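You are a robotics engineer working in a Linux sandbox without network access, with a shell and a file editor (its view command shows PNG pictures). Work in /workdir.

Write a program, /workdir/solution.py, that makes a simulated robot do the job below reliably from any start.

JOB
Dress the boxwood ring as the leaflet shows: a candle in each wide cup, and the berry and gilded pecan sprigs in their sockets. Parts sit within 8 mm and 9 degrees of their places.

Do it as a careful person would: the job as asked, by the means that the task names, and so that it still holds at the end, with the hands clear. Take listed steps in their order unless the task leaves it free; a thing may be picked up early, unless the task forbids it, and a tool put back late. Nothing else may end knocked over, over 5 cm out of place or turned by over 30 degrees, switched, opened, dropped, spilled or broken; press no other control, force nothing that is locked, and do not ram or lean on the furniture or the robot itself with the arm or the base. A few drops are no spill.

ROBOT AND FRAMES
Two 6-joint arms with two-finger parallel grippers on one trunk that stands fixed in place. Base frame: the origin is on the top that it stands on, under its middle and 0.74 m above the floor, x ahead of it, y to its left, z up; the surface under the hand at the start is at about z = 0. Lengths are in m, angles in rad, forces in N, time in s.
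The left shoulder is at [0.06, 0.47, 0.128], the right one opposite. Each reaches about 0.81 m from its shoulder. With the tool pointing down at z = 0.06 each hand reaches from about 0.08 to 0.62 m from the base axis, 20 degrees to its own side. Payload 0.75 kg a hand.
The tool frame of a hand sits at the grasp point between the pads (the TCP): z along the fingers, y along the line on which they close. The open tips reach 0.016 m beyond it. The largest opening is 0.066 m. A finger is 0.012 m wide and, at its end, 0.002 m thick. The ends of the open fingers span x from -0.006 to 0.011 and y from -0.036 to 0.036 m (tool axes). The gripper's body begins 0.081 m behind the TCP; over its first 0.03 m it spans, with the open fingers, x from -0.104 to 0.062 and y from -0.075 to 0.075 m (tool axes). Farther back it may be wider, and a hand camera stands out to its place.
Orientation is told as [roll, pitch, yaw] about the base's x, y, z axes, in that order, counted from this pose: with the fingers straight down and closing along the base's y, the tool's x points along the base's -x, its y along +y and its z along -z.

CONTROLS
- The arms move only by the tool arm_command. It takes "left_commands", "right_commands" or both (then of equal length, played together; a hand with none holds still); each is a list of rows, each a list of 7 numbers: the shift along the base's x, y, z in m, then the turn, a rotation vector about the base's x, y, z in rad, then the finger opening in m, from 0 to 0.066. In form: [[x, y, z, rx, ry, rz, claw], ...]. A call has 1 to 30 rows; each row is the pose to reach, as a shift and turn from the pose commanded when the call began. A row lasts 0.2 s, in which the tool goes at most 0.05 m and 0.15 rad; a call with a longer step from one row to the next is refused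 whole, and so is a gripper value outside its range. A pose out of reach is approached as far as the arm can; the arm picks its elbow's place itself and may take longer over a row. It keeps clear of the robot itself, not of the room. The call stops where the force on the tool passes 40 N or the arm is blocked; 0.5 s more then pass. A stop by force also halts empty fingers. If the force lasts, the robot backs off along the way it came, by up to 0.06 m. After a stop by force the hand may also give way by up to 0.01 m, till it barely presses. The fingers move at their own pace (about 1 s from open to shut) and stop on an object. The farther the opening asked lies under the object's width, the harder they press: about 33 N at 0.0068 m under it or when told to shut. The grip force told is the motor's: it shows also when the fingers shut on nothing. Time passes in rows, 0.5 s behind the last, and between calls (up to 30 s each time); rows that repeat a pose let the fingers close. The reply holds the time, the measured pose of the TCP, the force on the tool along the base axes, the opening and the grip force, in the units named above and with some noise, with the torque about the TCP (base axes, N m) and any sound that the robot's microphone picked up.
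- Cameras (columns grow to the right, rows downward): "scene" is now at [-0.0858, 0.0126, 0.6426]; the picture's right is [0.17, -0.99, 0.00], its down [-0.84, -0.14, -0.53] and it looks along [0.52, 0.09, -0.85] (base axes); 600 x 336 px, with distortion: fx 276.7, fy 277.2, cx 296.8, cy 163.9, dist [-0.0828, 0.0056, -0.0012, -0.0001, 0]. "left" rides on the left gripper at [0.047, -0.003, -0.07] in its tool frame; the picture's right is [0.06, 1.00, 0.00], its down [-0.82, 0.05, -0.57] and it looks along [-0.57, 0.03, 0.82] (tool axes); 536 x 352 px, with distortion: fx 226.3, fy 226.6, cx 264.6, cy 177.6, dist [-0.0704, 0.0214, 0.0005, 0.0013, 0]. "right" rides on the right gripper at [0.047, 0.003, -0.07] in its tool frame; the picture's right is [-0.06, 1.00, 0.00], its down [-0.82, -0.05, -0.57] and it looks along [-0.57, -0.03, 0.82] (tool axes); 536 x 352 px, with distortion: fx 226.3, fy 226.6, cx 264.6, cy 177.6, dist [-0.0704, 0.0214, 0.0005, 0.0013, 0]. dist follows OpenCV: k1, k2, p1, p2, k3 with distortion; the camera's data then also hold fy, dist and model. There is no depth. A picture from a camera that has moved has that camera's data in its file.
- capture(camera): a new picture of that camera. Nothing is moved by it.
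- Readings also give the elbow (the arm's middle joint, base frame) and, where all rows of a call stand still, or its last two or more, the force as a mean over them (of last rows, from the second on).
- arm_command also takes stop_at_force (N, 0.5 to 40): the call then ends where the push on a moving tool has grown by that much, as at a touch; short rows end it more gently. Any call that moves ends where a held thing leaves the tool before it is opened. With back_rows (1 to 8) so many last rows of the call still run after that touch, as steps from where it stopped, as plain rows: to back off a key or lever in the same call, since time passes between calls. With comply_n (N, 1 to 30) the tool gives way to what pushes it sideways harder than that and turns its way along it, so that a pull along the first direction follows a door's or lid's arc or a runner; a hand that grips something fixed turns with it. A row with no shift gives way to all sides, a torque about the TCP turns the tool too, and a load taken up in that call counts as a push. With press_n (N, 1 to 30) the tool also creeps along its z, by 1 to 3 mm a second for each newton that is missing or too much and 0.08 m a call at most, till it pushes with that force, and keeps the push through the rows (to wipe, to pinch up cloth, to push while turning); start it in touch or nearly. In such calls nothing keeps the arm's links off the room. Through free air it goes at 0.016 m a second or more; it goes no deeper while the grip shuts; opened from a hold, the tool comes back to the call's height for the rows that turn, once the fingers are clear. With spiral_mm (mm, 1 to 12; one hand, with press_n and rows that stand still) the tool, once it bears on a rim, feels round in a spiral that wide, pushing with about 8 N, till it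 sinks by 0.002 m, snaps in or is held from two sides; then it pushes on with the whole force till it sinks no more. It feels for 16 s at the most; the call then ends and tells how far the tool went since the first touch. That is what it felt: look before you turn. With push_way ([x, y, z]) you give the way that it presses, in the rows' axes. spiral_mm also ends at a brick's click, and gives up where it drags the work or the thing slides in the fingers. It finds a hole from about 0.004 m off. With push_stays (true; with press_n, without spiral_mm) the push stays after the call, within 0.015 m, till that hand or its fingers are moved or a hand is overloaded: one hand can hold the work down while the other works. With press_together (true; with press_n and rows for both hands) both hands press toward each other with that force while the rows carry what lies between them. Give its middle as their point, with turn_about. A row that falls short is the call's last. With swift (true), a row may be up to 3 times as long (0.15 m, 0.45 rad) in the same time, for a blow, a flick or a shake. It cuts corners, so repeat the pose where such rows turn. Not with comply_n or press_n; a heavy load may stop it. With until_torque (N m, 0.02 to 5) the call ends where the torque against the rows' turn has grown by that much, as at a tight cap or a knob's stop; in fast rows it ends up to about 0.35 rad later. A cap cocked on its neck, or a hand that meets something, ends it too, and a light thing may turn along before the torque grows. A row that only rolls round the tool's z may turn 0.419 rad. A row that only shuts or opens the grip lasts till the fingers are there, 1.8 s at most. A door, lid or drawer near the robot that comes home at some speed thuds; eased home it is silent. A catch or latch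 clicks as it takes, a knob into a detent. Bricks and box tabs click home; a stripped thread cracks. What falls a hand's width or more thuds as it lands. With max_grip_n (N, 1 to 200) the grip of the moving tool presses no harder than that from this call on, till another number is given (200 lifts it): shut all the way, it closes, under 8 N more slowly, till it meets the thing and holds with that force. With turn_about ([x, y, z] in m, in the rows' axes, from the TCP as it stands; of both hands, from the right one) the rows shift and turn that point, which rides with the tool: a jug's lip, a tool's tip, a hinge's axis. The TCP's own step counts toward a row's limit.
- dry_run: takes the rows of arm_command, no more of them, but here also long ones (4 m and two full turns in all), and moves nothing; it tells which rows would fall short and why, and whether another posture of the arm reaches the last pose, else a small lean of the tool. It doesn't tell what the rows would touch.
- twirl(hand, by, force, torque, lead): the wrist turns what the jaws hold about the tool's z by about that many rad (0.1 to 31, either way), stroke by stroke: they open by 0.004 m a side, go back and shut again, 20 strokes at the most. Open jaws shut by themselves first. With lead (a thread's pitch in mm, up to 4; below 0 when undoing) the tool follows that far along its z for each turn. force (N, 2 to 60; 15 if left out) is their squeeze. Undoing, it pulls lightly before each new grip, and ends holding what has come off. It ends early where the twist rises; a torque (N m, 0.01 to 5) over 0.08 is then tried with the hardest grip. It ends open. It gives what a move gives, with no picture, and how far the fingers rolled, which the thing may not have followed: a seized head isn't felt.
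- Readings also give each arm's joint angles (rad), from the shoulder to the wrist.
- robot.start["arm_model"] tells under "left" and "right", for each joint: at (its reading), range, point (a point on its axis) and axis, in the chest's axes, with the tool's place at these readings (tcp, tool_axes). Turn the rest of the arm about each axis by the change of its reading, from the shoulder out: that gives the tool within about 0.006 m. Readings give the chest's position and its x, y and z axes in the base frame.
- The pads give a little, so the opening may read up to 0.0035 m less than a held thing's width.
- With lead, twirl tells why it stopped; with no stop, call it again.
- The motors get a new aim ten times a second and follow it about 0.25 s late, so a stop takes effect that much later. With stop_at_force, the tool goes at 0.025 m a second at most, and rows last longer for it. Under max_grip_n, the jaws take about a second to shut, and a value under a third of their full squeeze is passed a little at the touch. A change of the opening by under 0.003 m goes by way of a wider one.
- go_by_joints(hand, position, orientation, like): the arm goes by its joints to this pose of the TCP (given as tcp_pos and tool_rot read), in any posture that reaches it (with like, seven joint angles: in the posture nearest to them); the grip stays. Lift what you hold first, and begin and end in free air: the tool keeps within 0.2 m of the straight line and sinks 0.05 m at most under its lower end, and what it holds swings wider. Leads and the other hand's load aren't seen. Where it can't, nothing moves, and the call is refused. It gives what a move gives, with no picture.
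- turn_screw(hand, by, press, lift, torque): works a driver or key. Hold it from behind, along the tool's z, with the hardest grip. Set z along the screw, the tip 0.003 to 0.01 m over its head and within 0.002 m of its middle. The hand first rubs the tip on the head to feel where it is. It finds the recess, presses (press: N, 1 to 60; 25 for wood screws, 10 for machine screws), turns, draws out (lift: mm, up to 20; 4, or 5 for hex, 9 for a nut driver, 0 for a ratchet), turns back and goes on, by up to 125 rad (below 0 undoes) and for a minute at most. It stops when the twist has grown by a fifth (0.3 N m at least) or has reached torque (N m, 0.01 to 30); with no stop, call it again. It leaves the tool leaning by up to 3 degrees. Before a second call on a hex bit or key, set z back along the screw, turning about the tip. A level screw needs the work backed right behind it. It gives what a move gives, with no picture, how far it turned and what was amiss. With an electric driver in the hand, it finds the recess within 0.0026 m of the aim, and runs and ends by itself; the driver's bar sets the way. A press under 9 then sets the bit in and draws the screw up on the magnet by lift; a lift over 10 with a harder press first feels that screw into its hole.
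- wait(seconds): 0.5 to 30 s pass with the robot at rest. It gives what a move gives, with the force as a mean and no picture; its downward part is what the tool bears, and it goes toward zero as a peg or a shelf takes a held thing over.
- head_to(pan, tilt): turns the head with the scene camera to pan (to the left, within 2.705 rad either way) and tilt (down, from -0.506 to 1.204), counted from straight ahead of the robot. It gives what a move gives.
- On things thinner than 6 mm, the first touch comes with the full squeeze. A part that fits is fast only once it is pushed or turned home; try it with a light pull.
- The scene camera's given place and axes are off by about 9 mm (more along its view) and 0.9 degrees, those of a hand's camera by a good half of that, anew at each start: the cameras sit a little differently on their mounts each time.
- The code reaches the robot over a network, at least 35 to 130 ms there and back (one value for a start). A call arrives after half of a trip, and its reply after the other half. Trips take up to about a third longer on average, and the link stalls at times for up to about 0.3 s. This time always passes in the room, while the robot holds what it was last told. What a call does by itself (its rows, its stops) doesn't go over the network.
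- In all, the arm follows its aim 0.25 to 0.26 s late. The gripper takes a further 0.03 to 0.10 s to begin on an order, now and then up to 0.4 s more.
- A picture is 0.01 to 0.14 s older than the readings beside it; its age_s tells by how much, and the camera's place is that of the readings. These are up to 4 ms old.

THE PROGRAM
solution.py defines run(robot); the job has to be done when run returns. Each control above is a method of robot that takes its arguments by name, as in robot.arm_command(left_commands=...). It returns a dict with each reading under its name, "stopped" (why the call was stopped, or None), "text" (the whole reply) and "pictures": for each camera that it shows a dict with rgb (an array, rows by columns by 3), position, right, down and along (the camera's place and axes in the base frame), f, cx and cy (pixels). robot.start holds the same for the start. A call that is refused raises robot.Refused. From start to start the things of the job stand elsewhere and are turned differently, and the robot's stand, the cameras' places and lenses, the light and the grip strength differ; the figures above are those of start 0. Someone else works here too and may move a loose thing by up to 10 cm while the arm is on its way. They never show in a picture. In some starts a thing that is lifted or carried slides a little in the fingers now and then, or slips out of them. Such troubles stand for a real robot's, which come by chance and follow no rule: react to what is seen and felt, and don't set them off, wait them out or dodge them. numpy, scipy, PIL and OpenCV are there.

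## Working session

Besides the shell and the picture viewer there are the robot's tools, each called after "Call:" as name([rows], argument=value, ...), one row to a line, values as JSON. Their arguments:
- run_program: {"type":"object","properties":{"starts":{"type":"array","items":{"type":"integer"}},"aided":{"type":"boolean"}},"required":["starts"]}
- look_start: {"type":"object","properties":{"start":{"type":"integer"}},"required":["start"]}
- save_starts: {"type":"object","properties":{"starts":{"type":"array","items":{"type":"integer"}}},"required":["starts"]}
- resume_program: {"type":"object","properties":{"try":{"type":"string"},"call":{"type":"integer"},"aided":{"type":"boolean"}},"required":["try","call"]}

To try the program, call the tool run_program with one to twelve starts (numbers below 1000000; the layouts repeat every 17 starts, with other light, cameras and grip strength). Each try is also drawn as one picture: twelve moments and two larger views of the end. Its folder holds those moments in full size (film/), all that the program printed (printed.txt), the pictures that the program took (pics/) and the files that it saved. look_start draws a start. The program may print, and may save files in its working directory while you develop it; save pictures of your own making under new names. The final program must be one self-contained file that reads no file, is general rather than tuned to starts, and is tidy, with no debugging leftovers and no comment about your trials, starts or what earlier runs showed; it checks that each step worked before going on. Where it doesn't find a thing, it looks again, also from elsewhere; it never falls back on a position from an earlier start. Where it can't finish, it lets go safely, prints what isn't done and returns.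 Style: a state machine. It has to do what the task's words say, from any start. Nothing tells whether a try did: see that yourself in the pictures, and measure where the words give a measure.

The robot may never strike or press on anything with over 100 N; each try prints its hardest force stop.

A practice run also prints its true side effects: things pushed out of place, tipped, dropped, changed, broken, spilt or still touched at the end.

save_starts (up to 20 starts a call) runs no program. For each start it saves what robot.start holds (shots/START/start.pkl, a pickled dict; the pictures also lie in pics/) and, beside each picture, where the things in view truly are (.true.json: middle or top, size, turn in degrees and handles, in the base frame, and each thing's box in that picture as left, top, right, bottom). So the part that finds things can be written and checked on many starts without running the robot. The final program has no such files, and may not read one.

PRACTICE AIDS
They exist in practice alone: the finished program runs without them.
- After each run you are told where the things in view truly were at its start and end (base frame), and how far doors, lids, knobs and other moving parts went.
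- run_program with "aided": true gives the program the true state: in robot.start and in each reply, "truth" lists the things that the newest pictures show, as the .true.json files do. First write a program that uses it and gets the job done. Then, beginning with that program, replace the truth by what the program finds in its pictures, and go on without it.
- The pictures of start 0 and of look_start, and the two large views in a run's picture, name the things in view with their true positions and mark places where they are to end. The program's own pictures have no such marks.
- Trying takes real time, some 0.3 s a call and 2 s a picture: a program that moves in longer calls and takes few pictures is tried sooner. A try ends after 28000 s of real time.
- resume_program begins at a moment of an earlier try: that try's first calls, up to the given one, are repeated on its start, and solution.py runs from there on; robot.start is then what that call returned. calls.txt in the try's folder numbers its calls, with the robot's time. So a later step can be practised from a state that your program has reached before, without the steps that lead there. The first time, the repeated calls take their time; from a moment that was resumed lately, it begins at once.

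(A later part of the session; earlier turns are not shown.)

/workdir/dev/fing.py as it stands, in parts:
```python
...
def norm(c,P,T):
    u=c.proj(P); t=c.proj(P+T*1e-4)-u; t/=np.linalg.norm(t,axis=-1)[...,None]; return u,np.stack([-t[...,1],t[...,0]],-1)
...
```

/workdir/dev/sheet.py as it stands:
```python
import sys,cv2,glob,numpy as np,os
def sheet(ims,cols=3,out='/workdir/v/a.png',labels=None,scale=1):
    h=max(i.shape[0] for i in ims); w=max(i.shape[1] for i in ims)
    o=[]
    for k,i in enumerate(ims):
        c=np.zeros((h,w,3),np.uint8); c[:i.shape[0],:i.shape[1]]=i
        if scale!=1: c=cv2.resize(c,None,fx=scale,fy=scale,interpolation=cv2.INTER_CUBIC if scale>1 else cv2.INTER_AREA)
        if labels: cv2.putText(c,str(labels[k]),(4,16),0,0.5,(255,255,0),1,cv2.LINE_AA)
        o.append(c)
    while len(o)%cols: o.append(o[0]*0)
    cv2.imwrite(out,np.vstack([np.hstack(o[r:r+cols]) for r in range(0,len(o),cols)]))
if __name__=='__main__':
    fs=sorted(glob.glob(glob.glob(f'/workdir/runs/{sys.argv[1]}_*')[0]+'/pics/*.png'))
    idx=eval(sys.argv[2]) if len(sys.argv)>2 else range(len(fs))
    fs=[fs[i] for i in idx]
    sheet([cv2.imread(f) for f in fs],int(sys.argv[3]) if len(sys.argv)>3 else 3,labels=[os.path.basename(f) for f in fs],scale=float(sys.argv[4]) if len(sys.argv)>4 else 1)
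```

```bash
mkdir -p /workdir/dev/parts; cd /workdir/dev/parts; cat > 10_geometry.py <<'EOF'
"""Dress the boxwood ring as its leaflet shows: berries, then pecans, then candles."""
import copy
import itertools

import cv2
import numpy as np
from scipy import ndimage
from scipy.spatial.transform import Rotation

# ---------------------------------------------------------------- geometry

UP = np.array([0.0, 0.0, 1.0])
FINGERS_DOWN = np.diag([-1.0, 1.0, -1.0])


def turn(vector):
    return cv2.Rodrigues(np.asarray(vector, float))[0]


def turn_vector(matrix):
    return Rotation.from_matrix(matrix).as_rotvec()


def frame(position=(0, 0, 0), axes=np.eye(3)):
    pose = np.eye(4)
    pose[:3, :3], pose[:3, 3] = axes, position
    return pose


def nudge(six):
    """The pose of a shift and a rotation vector."""
    return frame(six[:3], turn(six[3:]))


def inverse(pose):
    return frame(-pose[:3, :3].T @ pose[:3, 3], pose[:3, :3].T)


def carry(pose, points):
    return np.asarray(points) @ pose[:3, :3].T + pose[:3, 3]


def length(vectors):
    return np.linalg.norm(vectors, axis=-1)


def unit(vectors):
    return vectors / np.maximum(length(vectors), 1e-12)[..., None]


def heading(angles):
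    """Level unit vectors at these angles from the base's x."""
    angles = np.asarray(angles, float)
    return np.stack([np.cos(angles), np.sin(angles), np.zeros_like(angles)], -1)


def leaning(azimuth, lean):
    """Tool axes with the fingers swung from straight down toward an azimuth."""
    return turn(UP * azimuth) @ turn([0, -lean, 0]) @ FINGERS_DOWN


def robust_fit(residuals, size, rounds=8):
    """Gauss-Newton from zero with a unit prior; gives the solution and its covariance."""
    z = np.zeros(size)
    for step in range(rounds):
        r = residuals(z)
        jacobian = np.column_stack([(residuals(z + d) - r) / 1e-4 for d in np.eye(size) * 1e-4])
        scale = max(2.0, 2.0 * np.median(np.abs(r)), 30.0 / 3 ** step)
        weighted = jacobian.T / (1 + (r / scale) ** 2)
        covariance = np.linalg.inv(np.eye(size) + weighted @ jacobian)
        change = covariance @ (z + weighted @ r)
        z = z - change
        if step > 2 and np.abs(change).max() < 2e-3:
            break
    return z, covariance


class View:
    """A picture with its lens and the pose from which it was taken."""

    def __init__(self, picture):
        self.rgb = np.asarray(picture["rgb"], np.float32)
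        axes = np.column_stack([picture["right"], picture["down"], picture["along"]])
        self.pose = frame(picture["position"], Rotation.from_matrix(axes).as_matrix())
        self.focal = np.array([picture["f"], picture.get("fy", picture["f"])])
        self.centre = np.array([picture["cx"], picture["cy"]])
        self.lens = np.array(picture.get("dist", np.zeros(5)), float)

    def seen_from(self, pose):
        view = copy.copy(self)
        view.pose = pose
        return view

    @property
    def eye(self):
        return self.pose[:3, 3]

    def distort(self, xy):
        k1, k2, p1, p2, k3 = self.lens
        x, y = xy[..., 0], xy[..., 1]
        r = np.minimum(x * x + y * y, 3.0)
        gain = 1 + r * (k1 + r * (k2 + r * k3))
        return np.stack([x * gain + 2 * p1 * x * y + p2 * (r + 2 * x * x),
                         y * gain + p1 * (r + 2 * y * y) + 2 * p2 * x * y], -1)

    def project(self, points):
        local = (np.asarray(points) - self.eye) @ self.pose[:3, :3]
        flat = np.clip(local[..., :2] / np.maximum(local[..., 2:], 1e-4), -8, 8)
        return self.distort(flat) * self.focal + self.centre

    def rays(self, pixels):
        seen = (np.asarray(pixels, float) - self.centre) / self.focal
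        flat = seen
        for _ in range(12):
            flat = flat + seen - self.distort(flat)
        return unit(np.concatenate([flat, np.ones_like(flat[..., :1])], -1)) @ self.pose[:3, :3].T

    def on_level(self, pixels, height):
        rays = self.rays(pixels)
        return self.eye + rays * ((height - self.eye[2]) / np.minimum(rays[..., 2:], -1e-3))

    def shows(self, pixels, margin=2):
        size = np.array(self.rgb.shape[1::-1])
        return ((pixels >= margin) & (pixels <= size - 1 - margin)).all(-1)


def sample(image, pixels):
    """The image at sub-pixel places of any array shape."""
    pixels = np.asarray(pixels, np.float32)
    flat = pixels.reshape(-1, 2)
    grid = np.concatenate([flat, np.zeros((-len(flat) % 512 or 512, 2), np.float32)]).reshape(-1, 512, 2)
    values = cv2.remap(image, grid, None, cv2.INTER_LINEAR, borderMode=cv2.BORDER_REPLICATE)
    return values.reshape((-1,) + image.shape[2:])[:len(flat)].reshape(pixels.shape[:-1] + image.shape[2:])


def outline_normals(view, points, tangents):
    """Pixels of outline points and the picture's normals to the outline there."""
    pixels = view.project(points)
    along = unit(view.project(points + tangents * 1e-4) - pixels)
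    return pixels, np.stack([-along[..., 1], along[..., 0]], -1)


def steepest_rise(image, pixels, normals, reach):
    """Where the image rises most along each normal, and by how much per pixel."""
    steps = np.arange(-reach, reach + 0.01, 0.2)
    profile = sample(image, pixels[:, None] + normals[:, None] * steps[:, None])
    slope = ndimage.gaussian_filter1d(profile, 3.5, axis=1, order=1) / 0.2
    best = slope.argmax(1)
    inner = (best > 2) & (best < len(steps) - 3)
    return pixels + normals * steps[best][:, None], slope.max(1) * inner


EOF
cat > 20_arm.py <<'EOF'
# ---------------------------------------------------------------- the arms

LINKS = np.array([(0, 0, 0), (0.05955, 0, 0.3), (0, 0, 0.2), (0, 0, 0.1), (0, 0, 0.1048), (0, 0, 0.095)])
JOINT_LOW = np.array([-2.9, -1.7, 0.33, -2.9, 0.3, -2.9])
JOINT_HIGH = np.array([2.9, 1.17, 2.95, 2.9, 2.13, 2.9])
OPEN = 0.066
PLAY = np.radians([0.05, 0.05, 0.08, 0.35, 0.2, 0.25])


class Setback(Exception):
    """A step did not work out as it should."""


class Belief:
    """A joint Gaussian estimate of the calibration and of where things stand."""

    def __init__(self):
        self.mean, self.cov, self.slots = np.zeros(0), np.zeros((0, 0)), {}

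    def __getitem__(self, name):
        return self.mean[self.slots[name]]

    def assume(self, name, value, spread):
        """Sets a quantity anew, unrelated to all others."""
        if name not in self.slots:
            self.slots[name] = np.arange(len(spread)) + len(self.mean)
            self.mean = np.pad(self.mean, (0, len(spread)))
            self.cov = np.pad(self.cov, (0, len(spread)))
        self.fade(name, 0.0, spread)
        self.mean[self.slots[name]] = value

    def fade(self, name, keep, spread):
        slot = self.slots[name]
        self.mean[slot] *= keep
        self.cov[slot, :] *= keep
        self.cov[:, slot] *= keep
        self.cov[slot, slot] += (1 - keep ** 2) * np.square(spread)

    def given(self, names, residuals):
        """The belief after a measurement, stated as residuals that depend on the named slots."""
        slot = np.concatenate([self.slots[name] for name in names])
        root = np.linalg.cholesky(self.cov[np.ix_(slot, slot)] + 1e-14 * np.eye(len(slot)))
        gain = np.linalg.solve(root, self.cov[slot]).T
        after = copy.copy(self)

        def trial(z):
            after.mean = self.mean + gain @ z
            return residuals(after)

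        z, spread = robust_fit(trial, len(slot))
        after.mean = self.mean + gain @ z
        after.cov = self.cov - gain @ (np.eye(len(slot)) - spread) @ gain.T
        return after, float(length(z))

    def adopt(self, other):
        self.mean, self.cov = other.mean, other.cov


class Arm:
    """One arm: its kinematics, its calibration and moves that allow for its joints' friction."""

    def __init__(self, robot, side, belief):
        self.robot, self.side, self.belief = robot, side, belief
        self.sign = -1 if side == "left" else 1
        self.shoulder = np.add(robot.start["arm_model"][side]["point"][1], robot.start["chest position"])
        self.axes = np.array([(0, 0, self.sign), (0, 1, 0), (0, 1, 0), (0, 0, self.sign), (0, 1, 0),
                              (0, 0, self.sign)], float)
        self.slots = [side + " zeros", side + " play", side + " mount"]
        belief.assume(self.slots[0], 0, np.radians([1.3, 1.0, 1.2, 2.5, 2.5, 2.5]))
        belief.assume(self.slots[1], 0, PLAY)
        belief.assume(self.slots[2], 0, [0.004] * 3 + [0.007] * 3)
        self.read(robot.start)
        self.mount = inverse(self.told) @ View(robot.start["pictures"][side]).pose
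        self.aim = self.forward(self.q - np.mean(self.friction_band(self.q), 0))
        self.claw = OPEN
        self.lag = np.zeros((2, 6))

    def read(self, reply):
        angles = reply[self.side + "_tool_rot"]
        self.told = frame(reply[self.side + "_tcp_pos"],
                          Rotation.from_euler("xyz", angles).as_matrix() @ FINGERS_DOWN)
        self.width = reply[self.side + "_width"]
        self.force = np.array(reply[self.side + "_ft_force"])
        coarse, fine = np.delete(reply[self.side + "_joint angles"], 2), self.backward(self.told)
        self.q = fine if fine is not None and np.abs(fine - coarse).max() < 0.05 else coarse

    def chain(self, q):
        """The places of the six joints and the pose of the tool."""
        place, axes, places = self.shoulder, np.eye(3), []
        for axis, link, angle in zip(self.axes, LINKS, q):
            places.append(place)
            axes = axes @ turn(axis * angle)
            place = place + axes @ link
        return np.array(places), frame(place, axes)

    def forward(self, q):
        return self.chain(q)[1]

    def backward(self, pose):
        """Joint angles (elbow up) for a pose of the tool, or None beyond the reach."""
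        wrist = pose[:3, 3] - pose[:3, 2] * LINKS[4:, 2].sum() - self.shoulder
        upper, fore, span = length(LINKS[1]), LINKS[2:4, 2].sum(), length(wrist)
        if not 0.02 < span < upper + fore:
            return None
        crank, swing = np.arctan2(LINKS[1, 0], LINKS[1, 2]), np.arctan2(wrist[1], wrist[0])
        lift = (np.arctan2(length(wrist[:2]), wrist[2]) - crank
                - np.arccos((upper ** 2 + span ** 2 - fore ** 2) / (2 * upper * span)))
        bend = np.pi + crank - np.arccos((upper ** 2 + fore ** 2 - span ** 2) / (2 * upper * fore))
        m = (turn(UP * swing) @ turn([0, lift + bend, 0])).T @ pose[:3, :3]
        return np.array([swing * self.sign, lift, bend, np.arctan2(m[1, 2], m[0, 2]) * self.sign,
                         np.arccos(np.clip(m[2, 2], -1, 1)), np.arctan2(m[2, 1], -m[2, 0]) * self.sign])

    def error(self, belief=None):
        """True joint angles less the told ones."""
        belief = belief or self.belief
        return belief[self.slots[0]] + belief[self.slots[1]]

    def tool(self, belief=None):
        """The true pose of the tool."""
        return self.forward(self.q + self.error(belief))

    def camera_in_tool(self, belief=None):
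        error = (belief or self.belief)[self.slots[2]]
        return frame(self.mount[:3, 3] + error[:3], turn(error[3:]) @ self.mount[:3, :3])

    def camera(self, belief=None):
        return self.tool(belief) @ self.camera_in_tool(belief)

    def look(self):
        return View(self.robot.capture(camera=self.side)["pictures"][self.side]).seen_from(self.camera())

    def joints_for(self, pose):
        """Told joint angles at which the tool truly has this pose, or None."""
        q = self.backward(pose)
        if q is None:
            return None
        q = q - self.error()
        return q if (q > JOINT_LOW).all() and (q < JOINT_HIGH).all() else None

    def friction_band(self, q):
        """How far each joint rests beyond its aim after a move up, and after a move down."""
        places, pose = self.chain(q)
        out = heading(q[0] * self.sign)
        shoulder, elbow = (places[3] - places[1]) @ out, (places[5] - places[2]) @ out
        wrist = (pose[:3, 3] - places[4]) @ out
        middle = np.array([0, 0.9 + 54 * shoulder, 31 * elbow, 0, 50 * wrist - 1.5, 0])
        half = np.array([4, 2.3 + 29 * abs(shoulder), 2 + 20 * abs(elbow), 2.3, 2, 3.3])
        return np.array([middle - half, middle + half]) * 1e-3

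    def play_rows(self, aims, **options):
        """Sends poses as rows; tells whether they all ran."""
        for first in range(0, len(aims), 30):
            batch = aims[first:first + 30]
            rows = [[*(aim[:3, 3] - self.aim[:3, 3]).tolist(),
                     *turn_vector(aim[:3, :3] @ self.aim[:3, :3].T).tolist(), float(self.claw)] for aim in batch]
            reply = self.robot.arm_command(**{self.side + "_commands": rows}, **options)
            self.read(reply)
            self.aim = batch[-1]
            if reply["stopped"]:
                self.aim = self.told
                return False
            if "out of reach" in reply["text"]:
                self.aim = self.forward(self.q - np.mean(self.friction_band(self.q), 0))
                return False
        return True

    def follow(self, path, stride=0.03, **options):
        """Goes through joint angles, each joint's aim led by its friction."""
        before = last = self.q
        aims, previous = [], self.aim
        for q in path:
            way = np.where(np.abs(q - last) > 0.001, np.sign(q - last), 0)
            start, end = self.forward(last), self.forward(q)
            count = max(length(end[:3, 3] - start[:3, 3]) / stride, np.abs(q - last).max() / (3.5 * stride))
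            for share in np.linspace(0, 1, int(count) + 2)[1:]:
                between = last + (q - last) * share
                low, high = self.friction_band(between) + self.lag
                aim = self.forward(between - (low + high) / 2 - way * (low - high) / 2)
                shift, spin = aim[:3, 3] - previous[:3, 3], turn_vector(aim[:3, :3] @ previous[:3, :3].T)
                for part in np.linspace(0, 1, int(max(length(shift) / 0.045, length(spin) / 0.13)) + 2)[1:]:
                    aims.append(frame(previous[:3, 3] + shift * part, turn(spin * part) @ previous[:3, :3]))
                previous = aim
            last = q
        if not self.play_rows(aims, **options):
            raise Setback(f"the {self.side} arm stopped on its way")
        return way, before

    def learn_lag(self, goal, way, before):
        for row, sense in enumerate((1, -1)):
            self.lag[row] += np.where(way == sense, np.clip(self.q - goal, -0.006, 0.006) * 0.25, 0)
        self.lag = np.clip(self.lag, -0.02, 0.02)

    def line_to(self, pose):
        """Joint angles along the straight way from the tool's pose to this one."""
        start = self.tool()
        shift, spin = pose[:3, 3] - start[:3, 3], turn_vector(pose[:3, :3] @ start[:3, :3].T)
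        shares = np.linspace(0, 1, int(max(length(shift) / 0.02, length(spin) / 0.1)) + 2)[1:]
        path = [self.joints_for(frame(start[:3, 3] + shift * s, turn(spin * s) @ start[:3, :3])) for s in shares]
        if path[-1] is None:
            raise Setback(f"a pose is beyond the {self.side} arm's reach")
        return [q for q in path if q is not None]

    def glide(self, pose, stride=0.015, **options):
        return self.follow(self.line_to(pose), stride, **options)

    def settle(self, pose, tolerance=0.001, point=(0, 0, 0), tries=6):
        """Brings a point of the tool to within the tolerance of where this pose has it."""
        for _ in range(tries):
            if length(carry(self.tool(), point) - carry(pose, point)) < tolerance:
                break
            path = self.line_to(pose)
            self.learn_lag(path[-1], *self.follow(path, 0.015))

    def grip(self, width, **options):
        self.claw = float(np.clip(width, 0, OPEN))
        self.play_rows([self.aim] * 2, **options)


EOF
cat > 30_ring.py <<'EOF'
# ---------------------------------------------------------------- seeing the fingers and the ring

FINGER_OUTLINE = np.array([(0.0131, 0.0152, -0.015), (0.0069, 0.0016, 0.0162), (0.0068, 0.0, 0.0163),
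                           (-0.0028, -0.0002, 0.0157), (-0.0163, 0.0036, -0.02)])
SEAT_CIRCLE, RIM_HEIGHT = 0.085, 0.046
RIM_OUTER = np.array([0.0158, 0.0087, 0.0087] * 3)
RIM_INNER = np.array([0.0115, 0.004, 0.004] * 3)


def finger_outline(width):
    """Points on both fingertips' outlines with their tangents, in the tool frame."""
    counts = [14, 1, 6, 14]
    points = np.vstack([np.linspace(a, b, n + 2)[1:-1] for a, b, n in zip(FINGER_OUTLINE, FINGER_OUTLINE[1:], counts)])
    points, mirror = points + [0, width / 2, 0], np.array([1, -1, 1])
    tangents = unit(np.repeat(np.diff(FINGER_OUTLINE, axis=0), counts, 0))
    return np.vstack([points, points * mirror]), np.vstack([tangents, -tangents * mirror])


def measure_fingers(arm, view):
    """Finds how the hand's camera sits on its mount from the fingertips in its picture."""
    points, tangents = finger_outline(arm.width)
    grey = view.rgb.mean(2)
    grid = np.arange(-0.012, 0.0121, 0.0015)
    shifts = np.array(list(itertools.product(grid, grid, grid)))
    tips = points[:, 2] > 0
    pixels, normals = outline_normals(view.seen_from(arm.mount), points[tips] - shifts[:, None], tangents[tips])
    shade = np.log(grey + 20)
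    contrast = np.clip(sample(shade, pixels + 2 * normals) - sample(shade, pixels - 2 * normals), -1, 0.8)
    pose = frame(shifts[(contrast.mean(1) - 100 * length(shifts) ** 2).argmax()]) @ arm.mount
    for reach in (5, 3):
        pixels, normals = outline_normals(view.seen_from(pose), points, tangents)
        edges, slope = steepest_rise(grey, pixels, normals, reach)
        good = (slope > 12) & (sample(grey, edges - 3 * normals) < 85)
        if good[tips].mean() < 0.7:
            return False

        def residuals(belief):
            return ((view.seen_from(arm.camera_in_tool(belief)).project(points) - edges) * normals).sum(1)[good] / 0.6

        after, _ = arm.belief.given(arm.slots[2:], residuals)
        pose = arm.camera_in_tool(after)
    if np.percentile(np.abs(residuals(after)), 75) > 1.0:
        return False
    arm.belief.adopt(after)
    return True


def seats_of(ring):
    """The mouths of the nine seats, anticlockwise from a wide cup."""
    return np.array([ring[0], ring[1], RIM_HEIGHT]) + SEAT_CIRCLE * heading(ring[2] + np.arange(9) * np.radians(40))


def brass(rgb):
    """High on the brass rims, low on the foliage."""
    return np.clip(2 * rgb[..., 0] - rgb[..., 1], 0, 255)


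class RimMap:
    """How much each spot on the level of the rims looks like a wide or a narrow seat."""
    CELL = 0.00125

    def __init__(self, view, centre, reach):
        self.count = int((reach + SEAT_CIRCLE + 0.03) / self.CELL)
        self.centre = np.array(centre[:2])
        x, y = np.mgrid[-self.count:self.count + 1, -self.count:self.count + 1] * self.CELL
        pixels = view.project(np.stack([x + centre[0], y + centre[1], np.full_like(x, RIM_HEIGHT)], -1))
        grain = 0.7 * (np.indices(x.shape).sum(0) % 2)
        top = (np.sqrt(sample(brass(view.rgb), pixels) + 10) + grain).astype(np.float32)
        self.maps = []
        for outer, inner in zip(RIM_OUTER[:2], RIM_INNER[:2]):
            half = int((outer + 0.004) / self.CELL)
            radius = length(np.moveaxis(np.mgrid[-half:half + 1, -half:half + 1], 0, -1))
            pattern = np.clip(outer / self.CELL - radius + 0.5, 0, 1) * np.clip(radius - inner / self.CELL + 0.5, 0, 1)
            match = cv2.matchTemplate(top, pattern.astype(np.float32), cv2.TM_CCOEFF_NORMED)
            self.maps.append(np.pad(match, half) * view.shows(pixels))

    def cells(self, points):
        return np.round((points[..., :2] - self.centre) / self.CELL).astype(int) + self.count

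    def best_ring(self, yaws, reach, slack):
        """The ring's place and turn at which most seats have a match within the slack."""
        size, span = 2 * int(slack / self.CELL) + 1, int(reach / self.CELL)
        near = [cv2.GaussianBlur(cv2.dilate(np.clip(m - 0.4, 0, 1), np.ones((size, size))), (0, 0), size / 5)
                for m in self.maps]
        best = (-1, None)
        for yaw in yaws:
            votes = sum(near[min(seat % 3, 1)][i - span:i + span + 1, j - span:j + span + 1]
                        for seat, (i, j) in enumerate(self.cells(seats_of([*self.centre, yaw]))))
            if votes.max() > best[0]:
                cell = np.array(np.unravel_index(votes.argmax(), votes.shape)) - span
                best = (votes.max(), np.array([*(self.centre + cell * self.CELL), yaw]))
        return best[1]

    def mouths(self, ring, seats, slack):
        """The well matched mouths near the given seats of a ring."""
        found, span = {}, int(slack / self.CELL)
        for seat in seats:
            cell = self.cells(seats_of(ring)[seat])
            patch = self.maps[min(seat % 3, 1)][cell[0] - span:cell[0] + span + 1, cell[1] - span:cell[1] + span + 1]
            if patch.size and patch.max() > 0.58:
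                cell = cell + np.unravel_index(patch.argmax(), patch.shape) - span - self.count
                found[seat] = np.array([*(self.centre + cell * self.CELL), RIM_HEIGHT])
        return found


def rim_edges(view, mouths):
    """Pixels on the outer edges of these rims, and the seat of each."""
    spokes = heading(np.linspace(0, 2 * np.pi, 24, endpoint=False))
    image, pixels, owners = brass(view.rgb), [], []
    for seat, mouth in mouths.items():
        guess, normals = outline_normals(view, mouth + spokes * RIM_OUTER[seat], np.cross(spokes, UP))
        reach = 1.2 + 0.002 * view.focal[0] / length(mouth - view.eye)
        edges, slope = steepest_rise(image, guess, normals, reach)
        good = (slope > max(8, 0.3 * np.median(slope))) & view.shows(edges, 3)
        if good.sum() >= 12:
            pixels += list(edges[good])
            owners += [seat] * good.sum()
    return np.array(pixels), np.array(owners, int)


def measure_ring(eye, view, mouths, least):
    """Refines the belief with the rims that a camera shows; tells which seats agreed."""
    pixels, owners = rim_edges(view, mouths)
    if len(set(owners)) < least:
        return []
    rays = view.seen_from(frame()).rays(pixels)

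    def residuals(belief):
        camera = eye.camera(belief)
        ways = rays @ camera[:3, :3].T
        depth = (RIM_HEIGHT - camera[2, 3]) / ways[:, 2]
        spots = camera[:3, 3] + ways * depth[:, None] - seats_of(belief["ring"])[owners]
        error = (length(spots) - RIM_OUTER[owners]) / depth * view.focal[0]
        return (error - np.clip(np.median(error), -0.4, 0.4)) / 0.5

    after, surprise = eye.belief.given(eye.slots + ["ring"], residuals)
    error = np.abs(residuals(after))
    agreed = [seat for seat in set(owners.tolist()) if np.median(error[owners == seat]) < 1.3]
    if len(agreed) < least or surprise > 7:
        return []
    eye.belief.adopt(after)
    return agreed


EOF
cd ..; cat > wrap.py <<'EOF'


# ---- development recorder
import pickle as _pk
_inner_run = run
class _Rec:
    def __init__(s, robot):
        s._r = robot; s.Refused = robot.Refused
        s.start = {k: v for k, v in robot.start.items() if k != 'truth' or KEEP_TRUTH}
        s.log = [('start', {}, s._pack(robot.start))]
    def _pack(s, r):
        r = dict(r)
        if r.get('pictures'):
            r['pictures'] = {c: dict(p, rgb=cv2.imencode('.png', p['rgb'], [16, 1])[1]) for c, p in r['pictures'].items()}
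        return r
    def __getattr__(s, name):
        def call(**kw):
            try: r = getattr(s._r, name)(**kw)
            except s.Refused as e:
                s.log.append((name, kw, str(e))); raise
            s.log.append((name, kw, s._pack(r)))
            return {k: v for k, v in r.items() if k != 'truth' or KEEP_TRUTH}
        return call
KEEP_TRUTH = globals().get('KEEP_TRUTH', False)
def run(robot):
    rec = _Rec(robot)
    try: _inner_run(rec)
    finally: _pk.dump(rec.log, open('log.pkl', 'wb'))
EOF
cat > exp1.py <<'EOF'
KEEP_TRUTH=True
np.set_printoptions(precision=4,suppress=True,linewidth=150)
def track(arm,reach,slack,seats=range(9),least=4):
    v=arm.look(); ring=arm.belief['ring']; m=RimMap(v,ring,reach); r=m.best_ring(ring[2]+np.radians([-4,0,4]),reach,slack)
    a=measure_ring(arm,v,m.mouths(r,seats,slack+0.002),least); print(arm.side,a,(r-ring)[:2].round(3)); return v
def run(robot):
    T=robot.start['truth']; g=lambda n:[np.array(t['centre']) for t in T if t['name']==n]
    t=[t for t in T if t['name']=='boxwood ring'][0]
    B=Belief(); B.assume('ring',[*t['centre'][:2],np.radians(t['yaw']+90)],[0.0004,0.0004,0.006])
    L=Arm(robot,'left',B); R=Arm(robot,'right',B); c=np.array([*t['centre'][:2],0.04])
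    park={L:frame([0.38,0.42,0.25],leaning(0,0.2)),R:frame([0.38,-0.42,0.25],leaning(0,0.2))}
    for A in(L,R):
        p=park[A]; A.read(robot.go_by_joints(hand=A.side,position=p[:3,3].tolist(),orientation=Rotation.from_matrix(p[:3,:3]@FINGERS_DOWN).as_euler('xyz').tolist())); A.aim=p
        print(measure_fingers(A,A.look()))
    for A in(L,R):
        for az,ln,d in((1.1,0.3,0.3),(0,0.1,0.25),(0.4,0.5,0.24),(1.2,0.6,0.22),(2.2,0.4,0.25),(1.5,0.0,0.24)):
            ax=leaning(az*A.sign,ln); p=frame(c-ax@(np.array([0.047,0,-0.07])+d*np.array([-0.26,0,0.966])),ax); q=A.joints_for(p)
            if q is None: print('no'); continue
            A.follow([q]); track(A,0.05,0.006)
        print(np.degrees(B[A.slots[0]]),B[A.slots[2]]); A.follow([A.joints_for(park[A])])
    def tr(r,name): return [(t['centre'],t['tilt']) for t in r['truth'] if t['name']==name and t['foot_top_z'][0]>0.0085]
    for A,O,name,h,az,seat,az2 in((R,L,'berry sprig',0.066,0.1,7,0.9),(R,L,'gilded pecan sprig',0.064,0.1,5,0.9),(L,R,'short candle',0.08,0.1,3,-1.0)):
        p=min(g(name),key=lambda p:abs(p[1])); ax=leaning(az,0.52); G=frame([p[0],p[1],h],ax)@frame([-0.002,0,-0.006])
        A.follow([A.joints_for(G@frame([0,0,-0.14]))]); A.look(); A.grip(0.056)
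        A.settle(G@frame([0,0,-0.05])); A.look(); A.settle(G); A.look(); A.grip(0); A.look(); print(name,'width',A.width)
        A.glide(frame([0,0,0.04])@G,0.008); A.look(); A.glide(frame([0,0,0.13])@G); A.look()
        s=seats_of(B['ring'])[seat]; H=frame(s+UP*(h-0.008),leaning(az2,0.52))@frame([-0.002,0,-0.006])
        A.follow([A.joints_for(frame([0,0,0.08])@H)]); track(A,0.01,0.003,least=2)
        ax=leaning(O.sign*1.2,1.1); pp=s+UP*0.115; W=frame(pp-ax@(np.array([0.047,0,-0.07])+0.17*np.array([-0.35,0,0.937])),ax)
        O.follow([O.joints_for(W@frame([0,0,-0.05]))]); O.glide(W); O.look(); O.glide(W@frame([0,0,-0.05]))
        A.settle(frame([0,0,0.025])@H); track(A,0.01,0.003,least=2)
        s=seats_of(B['ring'])[seat]; H=frame(s+UP*(h-0.008),leaning(az2,0.52))@frame([-0.002,0,-0.006])
        A.settle(frame([0,0,0.005])@H); track(A,0.01,0.003,least=2); O.look()
        for z in(-0.004,-0.012,-0.02,-0.028,-0.034):
            A.glide(frame([0,0,z])@H,0.004); print(z,((A.tool()-H)[:3,3]*1e3).round(1),A.force,A.width,[x for x in robot.log[-1][2]['text'].split('\n') if '_' not in x and x[:4] not in('ches','head','left','righ')])
        A.look(); O.look(); print(tr(robot.log[-1][2],name))
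        A.glide(frame([0,0,0.0])@A.tool()); A.grip(A.width+0.014); A.glide(A.tool()@frame([0,0,-0.08])); A.look(); print(tr(robot.log[-1][2],name),s)
        O.follow([O.joints_for(park[O])]); A.follow([A.joints_for(park[A])])
EOF
cat parts/[123]*.py exp1.py wrap.py > ../solution.py
```

```text
(no output)
```

Call:
run_program(starts=[9], aided=true)

```text
start 9: the program crashed; ended at 67 s after 47 calls; force stops 0; side effects: ring berries is still touched; picture: runs/008_start9/film.png
truly, at the start (base frame, m): boxwood ring middle [0.21, -0.009, 0.023], turned -96.0 degrees; berry sprig middle [0.288, -0.232, 0.046], turned -86.0 degrees; berry sprig middle [0.293, -0.305, 0.046], turned -86.0 degrees; berry sprig middle [0.298, -0.379, 0.046], turned -86.0 degrees; gilded pecan sprig middle [0.361, -0.226, 0.046], turned -86.0 degrees; gilded pecan sprig middle [0.367, -0.3, 0.046], turned -86.0 degrees; gilded pecan sprig middle [0.372, -0.374, 0.046], turned -86.0 degrees; short candle middle [0.336, 0.327, 0.055], turned -71.0 degrees; short candle middle [0.358, 0.263, 0.055], turned -71.0 degrees; short candle middle [0.38, 0.199, 0.055], turned -71.0 degrees; candle ring leaflet middle [0.575, 0.061, 0.133], turned -90.0 degrees; candle block middle [0.358, 0.263, 0.013], turned -71.0 degrees; sprig block middle [0.33, -0.303, 0.013], turned -86.0 degrees
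truly, at the end (base frame, m): boxwood ring middle [0.21, -0.009, 0.023], turned -96.0 degrees; berry sprig middle [0.215, -0.098, 0.163], turned -40.0 degrees; berry sprig middle [0.293, -0.306, 0.046], turned -86.0 degrees; berry sprig middle [0.298, -0.379, 0.046], turned -86.0 degrees; gilded pecan sprig middle [0.361, -0.226, 0.046], turned -86.0 degrees; gilded pecan sprig middle [0.366, -0.3, 0.046], turned -86.0 degrees; gilded pecan sprig middle [0.372, -0.374, 0.046], turned -86.0 degrees; short candle middle [0.336, 0.327, 0.055], turned -71.0 degrees; short candle middle [0.358, 0.263, 0.055], turned -71.0 degrees; short candle middle [0.38, 0.199, 0.055], turned -71.0 degrees; candle block middle [0.358, 0.263, 0.013], turned -71.0 degrees; sprig block middle [0.33, -0.303, 0.013], turned -86.0 degrees; candle ring leaflet middle [0.575, 0.061, 0.133], turned -90.0 degrees
True
True
left [1, 2, 3, 4, 5, 6] [-0.004  0.016]
left [0, 1, 2, 3, 4, 5, 6, 7, 8] [0. 0.]
left [2, 3, 4, 5, 6] [0. 0.]
left [1, 2, 4, 5] [-0.001  0.001]
left [0, 1, 2, 3, 4, 7, 8] [0. 0.]
left [0, 1, 2, 3, 4, 5, 6, 7, 8] [0. 0.]
[ 1.5403  0.0562 -0.0441 -1.8487 -2.1675  1.4446] [ 0.0061 -0.0035 -0.0029 -0.0139 -0.0007 -0.0041]
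right [0, 1, 4, 5, 6, 7, 8] [ 0.003 -0.006]
right [0, 1, 2, 3, 4, 5, 6, 7, 8] [ 0.    -0.001]
right [3, 4, 5, 6, 7, 8] [-0.001 -0.001]
right [] [-0.003 -0.001]
right [] [-0.001  0.001]
right [] [0.    0.003]
[ 0.4777 -0.9238  1.4886  0.2039 -1.7077 -0.1751] [-0.0005 -0.005   0.0059 -0.0105  0.0045  0.0076]
berry sprig width 0.0396
right [] [-0.001  0.001]
Traceback (most recent call last):
  File "solution.py", line 579, in run
    try: _inner_run(rec)
         ~~~~~~~~~~^^^^^
  File "solution.py", line 544, in run
    O.follow([O.joints_for(W@frame([0,0,-0.05]))]); O.glide(W); O.look(); O.glide(W@frame([0,0,-0.05]))
    ~~~~~~~~^^^^^^^^^^^^^^^^^^^^^^^^^^^^^^^^^^^^^^
  File "solution.py", line 324, in follow
    way = np.where(np.abs(q - last) > 0.001, np.sign(q - last), 0)
                          ~~^~~~~~
TypeError: unsupported operand type(s) for -: 'NoneType' and 'float'
```

```bash
cd /workdir; python3 dev/sheet.py 008 "[-10,-9,-7,-6,-5,-4,-3,-2,-1]"
```

```text
(no output)
```

View /workdir/v/a.png

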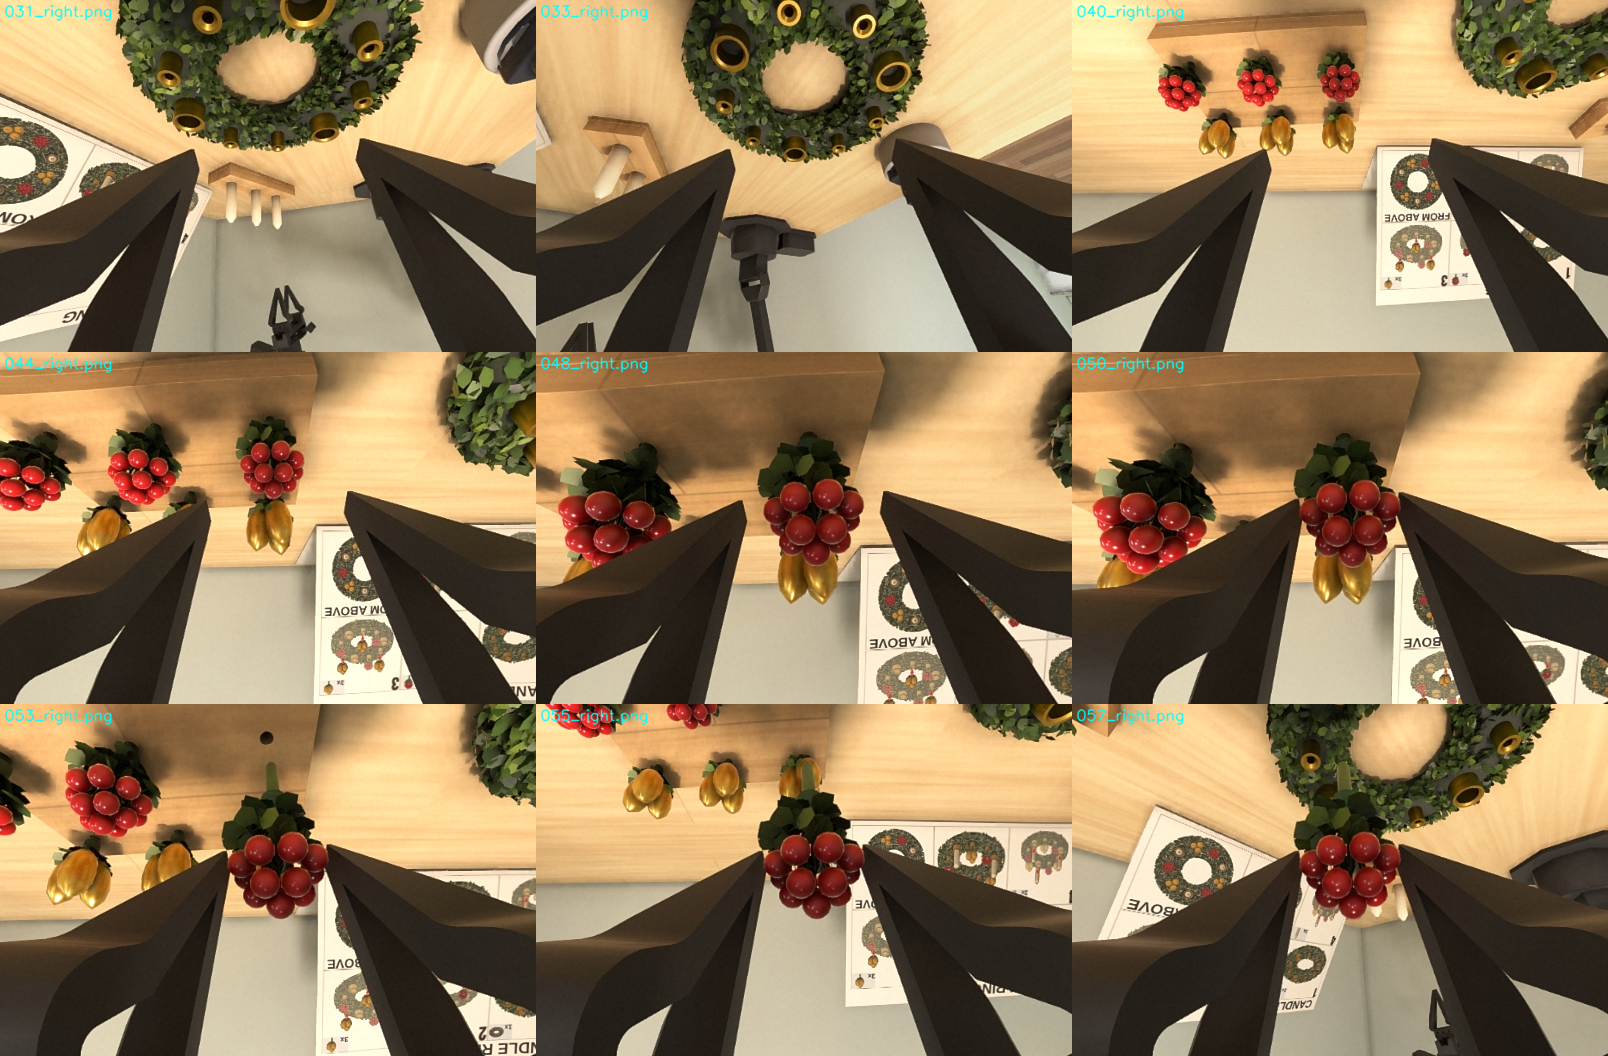

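```bash
cd /workdir/dev; python3 -c "
import cv2
from sheet import sheet
a=[cv2.imread('../runs/008_start9/pics/%s_right.png'%n)[0:170,x:x+300] for n,x in(('031',120),('033',130),('057',180),('035',120))]
sheet(a,2,scale=3)
"
```

```text
[ WARN:0@0.024] global loadsave.cpp:275 findDecoder imread_('../runs/008_start9/pics/035_right.png'): can't open/read file: check file path/integrity
Traceback (most recent call last):
  File "<string>", line 4, in <module>
    a=[cv2.imread('../runs/008_start9/pics/%s_right.png'%n)[0:170,x:x+300] for n,x in(('031',120),('033',130),('057',180),('035',120))]
       ~~~~~~~~~~~~~~~~~~~~~~~~~~~~~~~~~~~~~~~~~~~~~~~~~~~~^^^^^^^^^^^^^^^
TypeError: 'NoneType' object is not subscriptable
```

View /workdir/v/a.png

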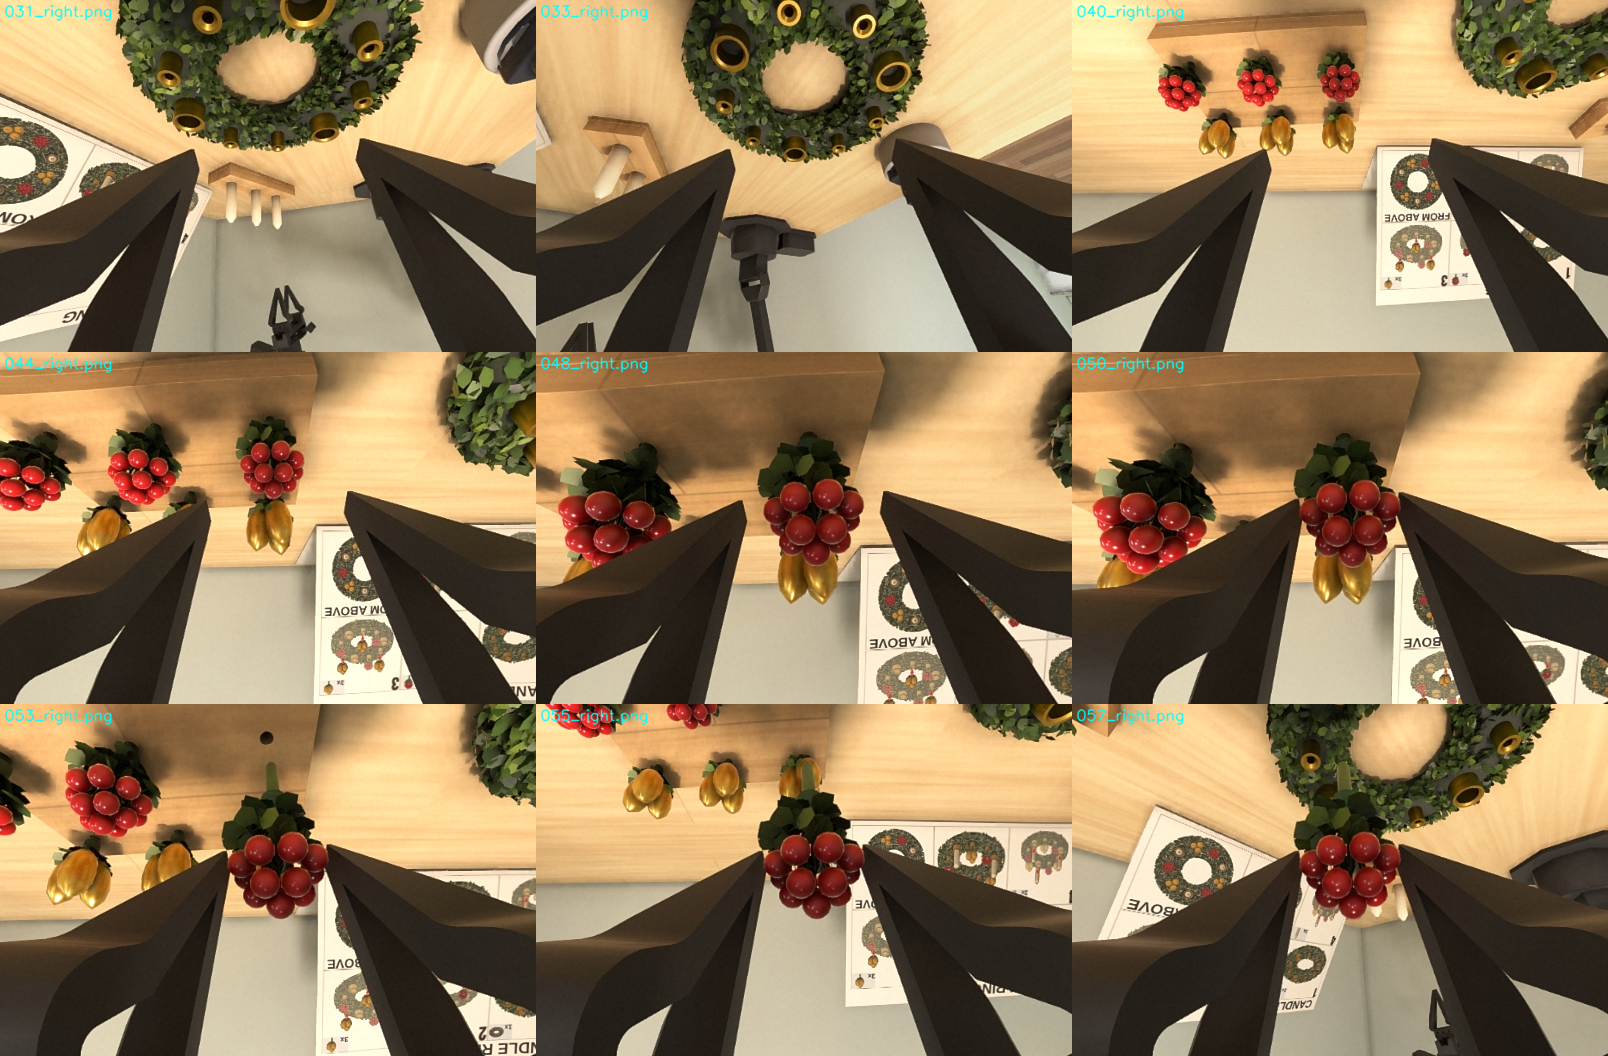

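```bash
cd /workdir/dev; cat > replay.py <<'EOF'
import pickle,cv2,glob,numpy as np
def unpack(r):
    if isinstance(r,dict) and r.get('pictures'):
        r=dict(r); r['pictures']={c:dict(p,rgb=cv2.imdecode(p['rgb'],1)) for c,p in r['pictures'].items()}
    return r
def load(name):
    return pickle.load(open(glob.glob(f'/workdir/runs/{name}*/log.pkl')[0] if '_' not in name else f'/workdir/runs/{name}/log.pkl','rb'))
class End(BaseException): pass
class Replay:
    class Refused(Exception): pass
    def __init__(s,name): s.all=load(name); s.i=0; s.start=unpack(s.all[0][2]); s.log=s.all[:1]
    def __getattr__(s,name):
        def call(**kw):
            if name=='capture':
                while s.i+1<len(s.all) and s.all[s.i+1][0]!='capture': s.i+=1
            if s.i+1>=len(s.all): raise End()
            if s.all[s.i+1][0]!=name: raise End(f'diverged at {s.i}: {name} vs {s.all[s.i+1][0]}')
            s.i+=1; s.log=s.all[:s.i+1]; return unpack(s.all[s.i][2])
        return call
def pictures(name):
    """yields (call index, camera, picture, last reading, truth)"""
    last=None
    for i,(n,kw,r) in enumerate(load(name)):
        if isinstance(r,str): continue
        if 'time_s' in r: last=r
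        if n=='capture': yield i,kw['camera'],unpack(r)['pictures'][kw['camera']],last,r.get('truth')
def lib(pat='*'):
    g={}; exec(compile(''.join(open(f).read() for f in sorted(glob.glob(f'/workdir/dev/parts/{pat}.py'))),'sol','exec'),g); return g
EOF
cat > t1.py <<'EOF'
from replay import *
from sheet import sheet
globals().update(lib())
rb=Replay('008'); t=rb.start['truth'][0]
B=Belief(); B.assume('ring',[*t['centre'][:2],np.radians(t['yaw']+90)],[0.0004,0.0004,0.006])
A={s:Arm(rb,s,B) for s in('left','right')}; ims=[]
for k,(i,c,p,last,tr) in enumerate(pictures('008')):
    a=A[c]; a.read(last); B.fade(a.slots[1],0,PLAY); v=View(p).seen_from(a.camera())
    if k<2: measure_fingers(a,v); continue
    if 14<=k<20: continue
    ring=B['ring']; m=RimMap(v,ring,0.03); r=m.best_ring(ring[2]+np.radians([-4,0,4]),0.03,0.006); mo=m.mouths(r,range(9),0.008)
    e,o=rim_edges(v,mo); print(k,list(mo),measure_ring(a,v,mo,2))
    if k in(11,12,13,20):
        im=cv2.resize(p['rgb'][...,::-1],None,fx=3,fy=3,interpolation=cv2.INTER_CUBIC)
        for u in e: cv2.circle(im,tuple((u*3+1.5).astype(int)),1,(255,0,255),-1)
        ims.append(im[:510,390:1290] if k<20 else im[:510,540:1440])
sheet(ims,2)
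EOF
python3 t1.py
```

```text
2 [1, 2, 3, 4, 5, 6] [1, 2, 3, 4, 5, 6]
3 [0, 1, 2, 3, 4, 5, 6, 7, 8] [0, 1, 2, 3, 4, 5, 6, 7, 8]
4 [2, 3, 4, 5, 6] [2, 3, 4, 5, 6]
5 [1, 2, 4, 5] [1, 2, 4, 5]
6 [0, 1, 2, 3, 4, 8] [0, 1, 2, 3, 4, 8]
7 [0, 1, 2, 3, 4, 5, 6, 7, 8] [0, 1, 2, 3, 4, 5, 6, 7, 8]
8 [0, 1, 4, 5, 6, 7, 8] [0, 1, 4, 5, 6, 7, 8]
9 [0, 1, 2, 3, 4, 6, 7, 8] [0, 1, 2, 3, 4, 6, 7, 8]
10 [3, 4, 5, 6, 7, 8] [3, 4, 5, 6, 7, 8]
11 [4, 5, 7, 8] [8, 4, 5, 7]
12 [0, 1, 2, 5, 6, 7, 8] [0, 1, 2, 5, 6, 7, 8]
13 [0, 1, 2, 3, 4, 5, 8] [0, 1, 2, 3, 4, 5, 8]
20 [4, 8] [8, 4]
```

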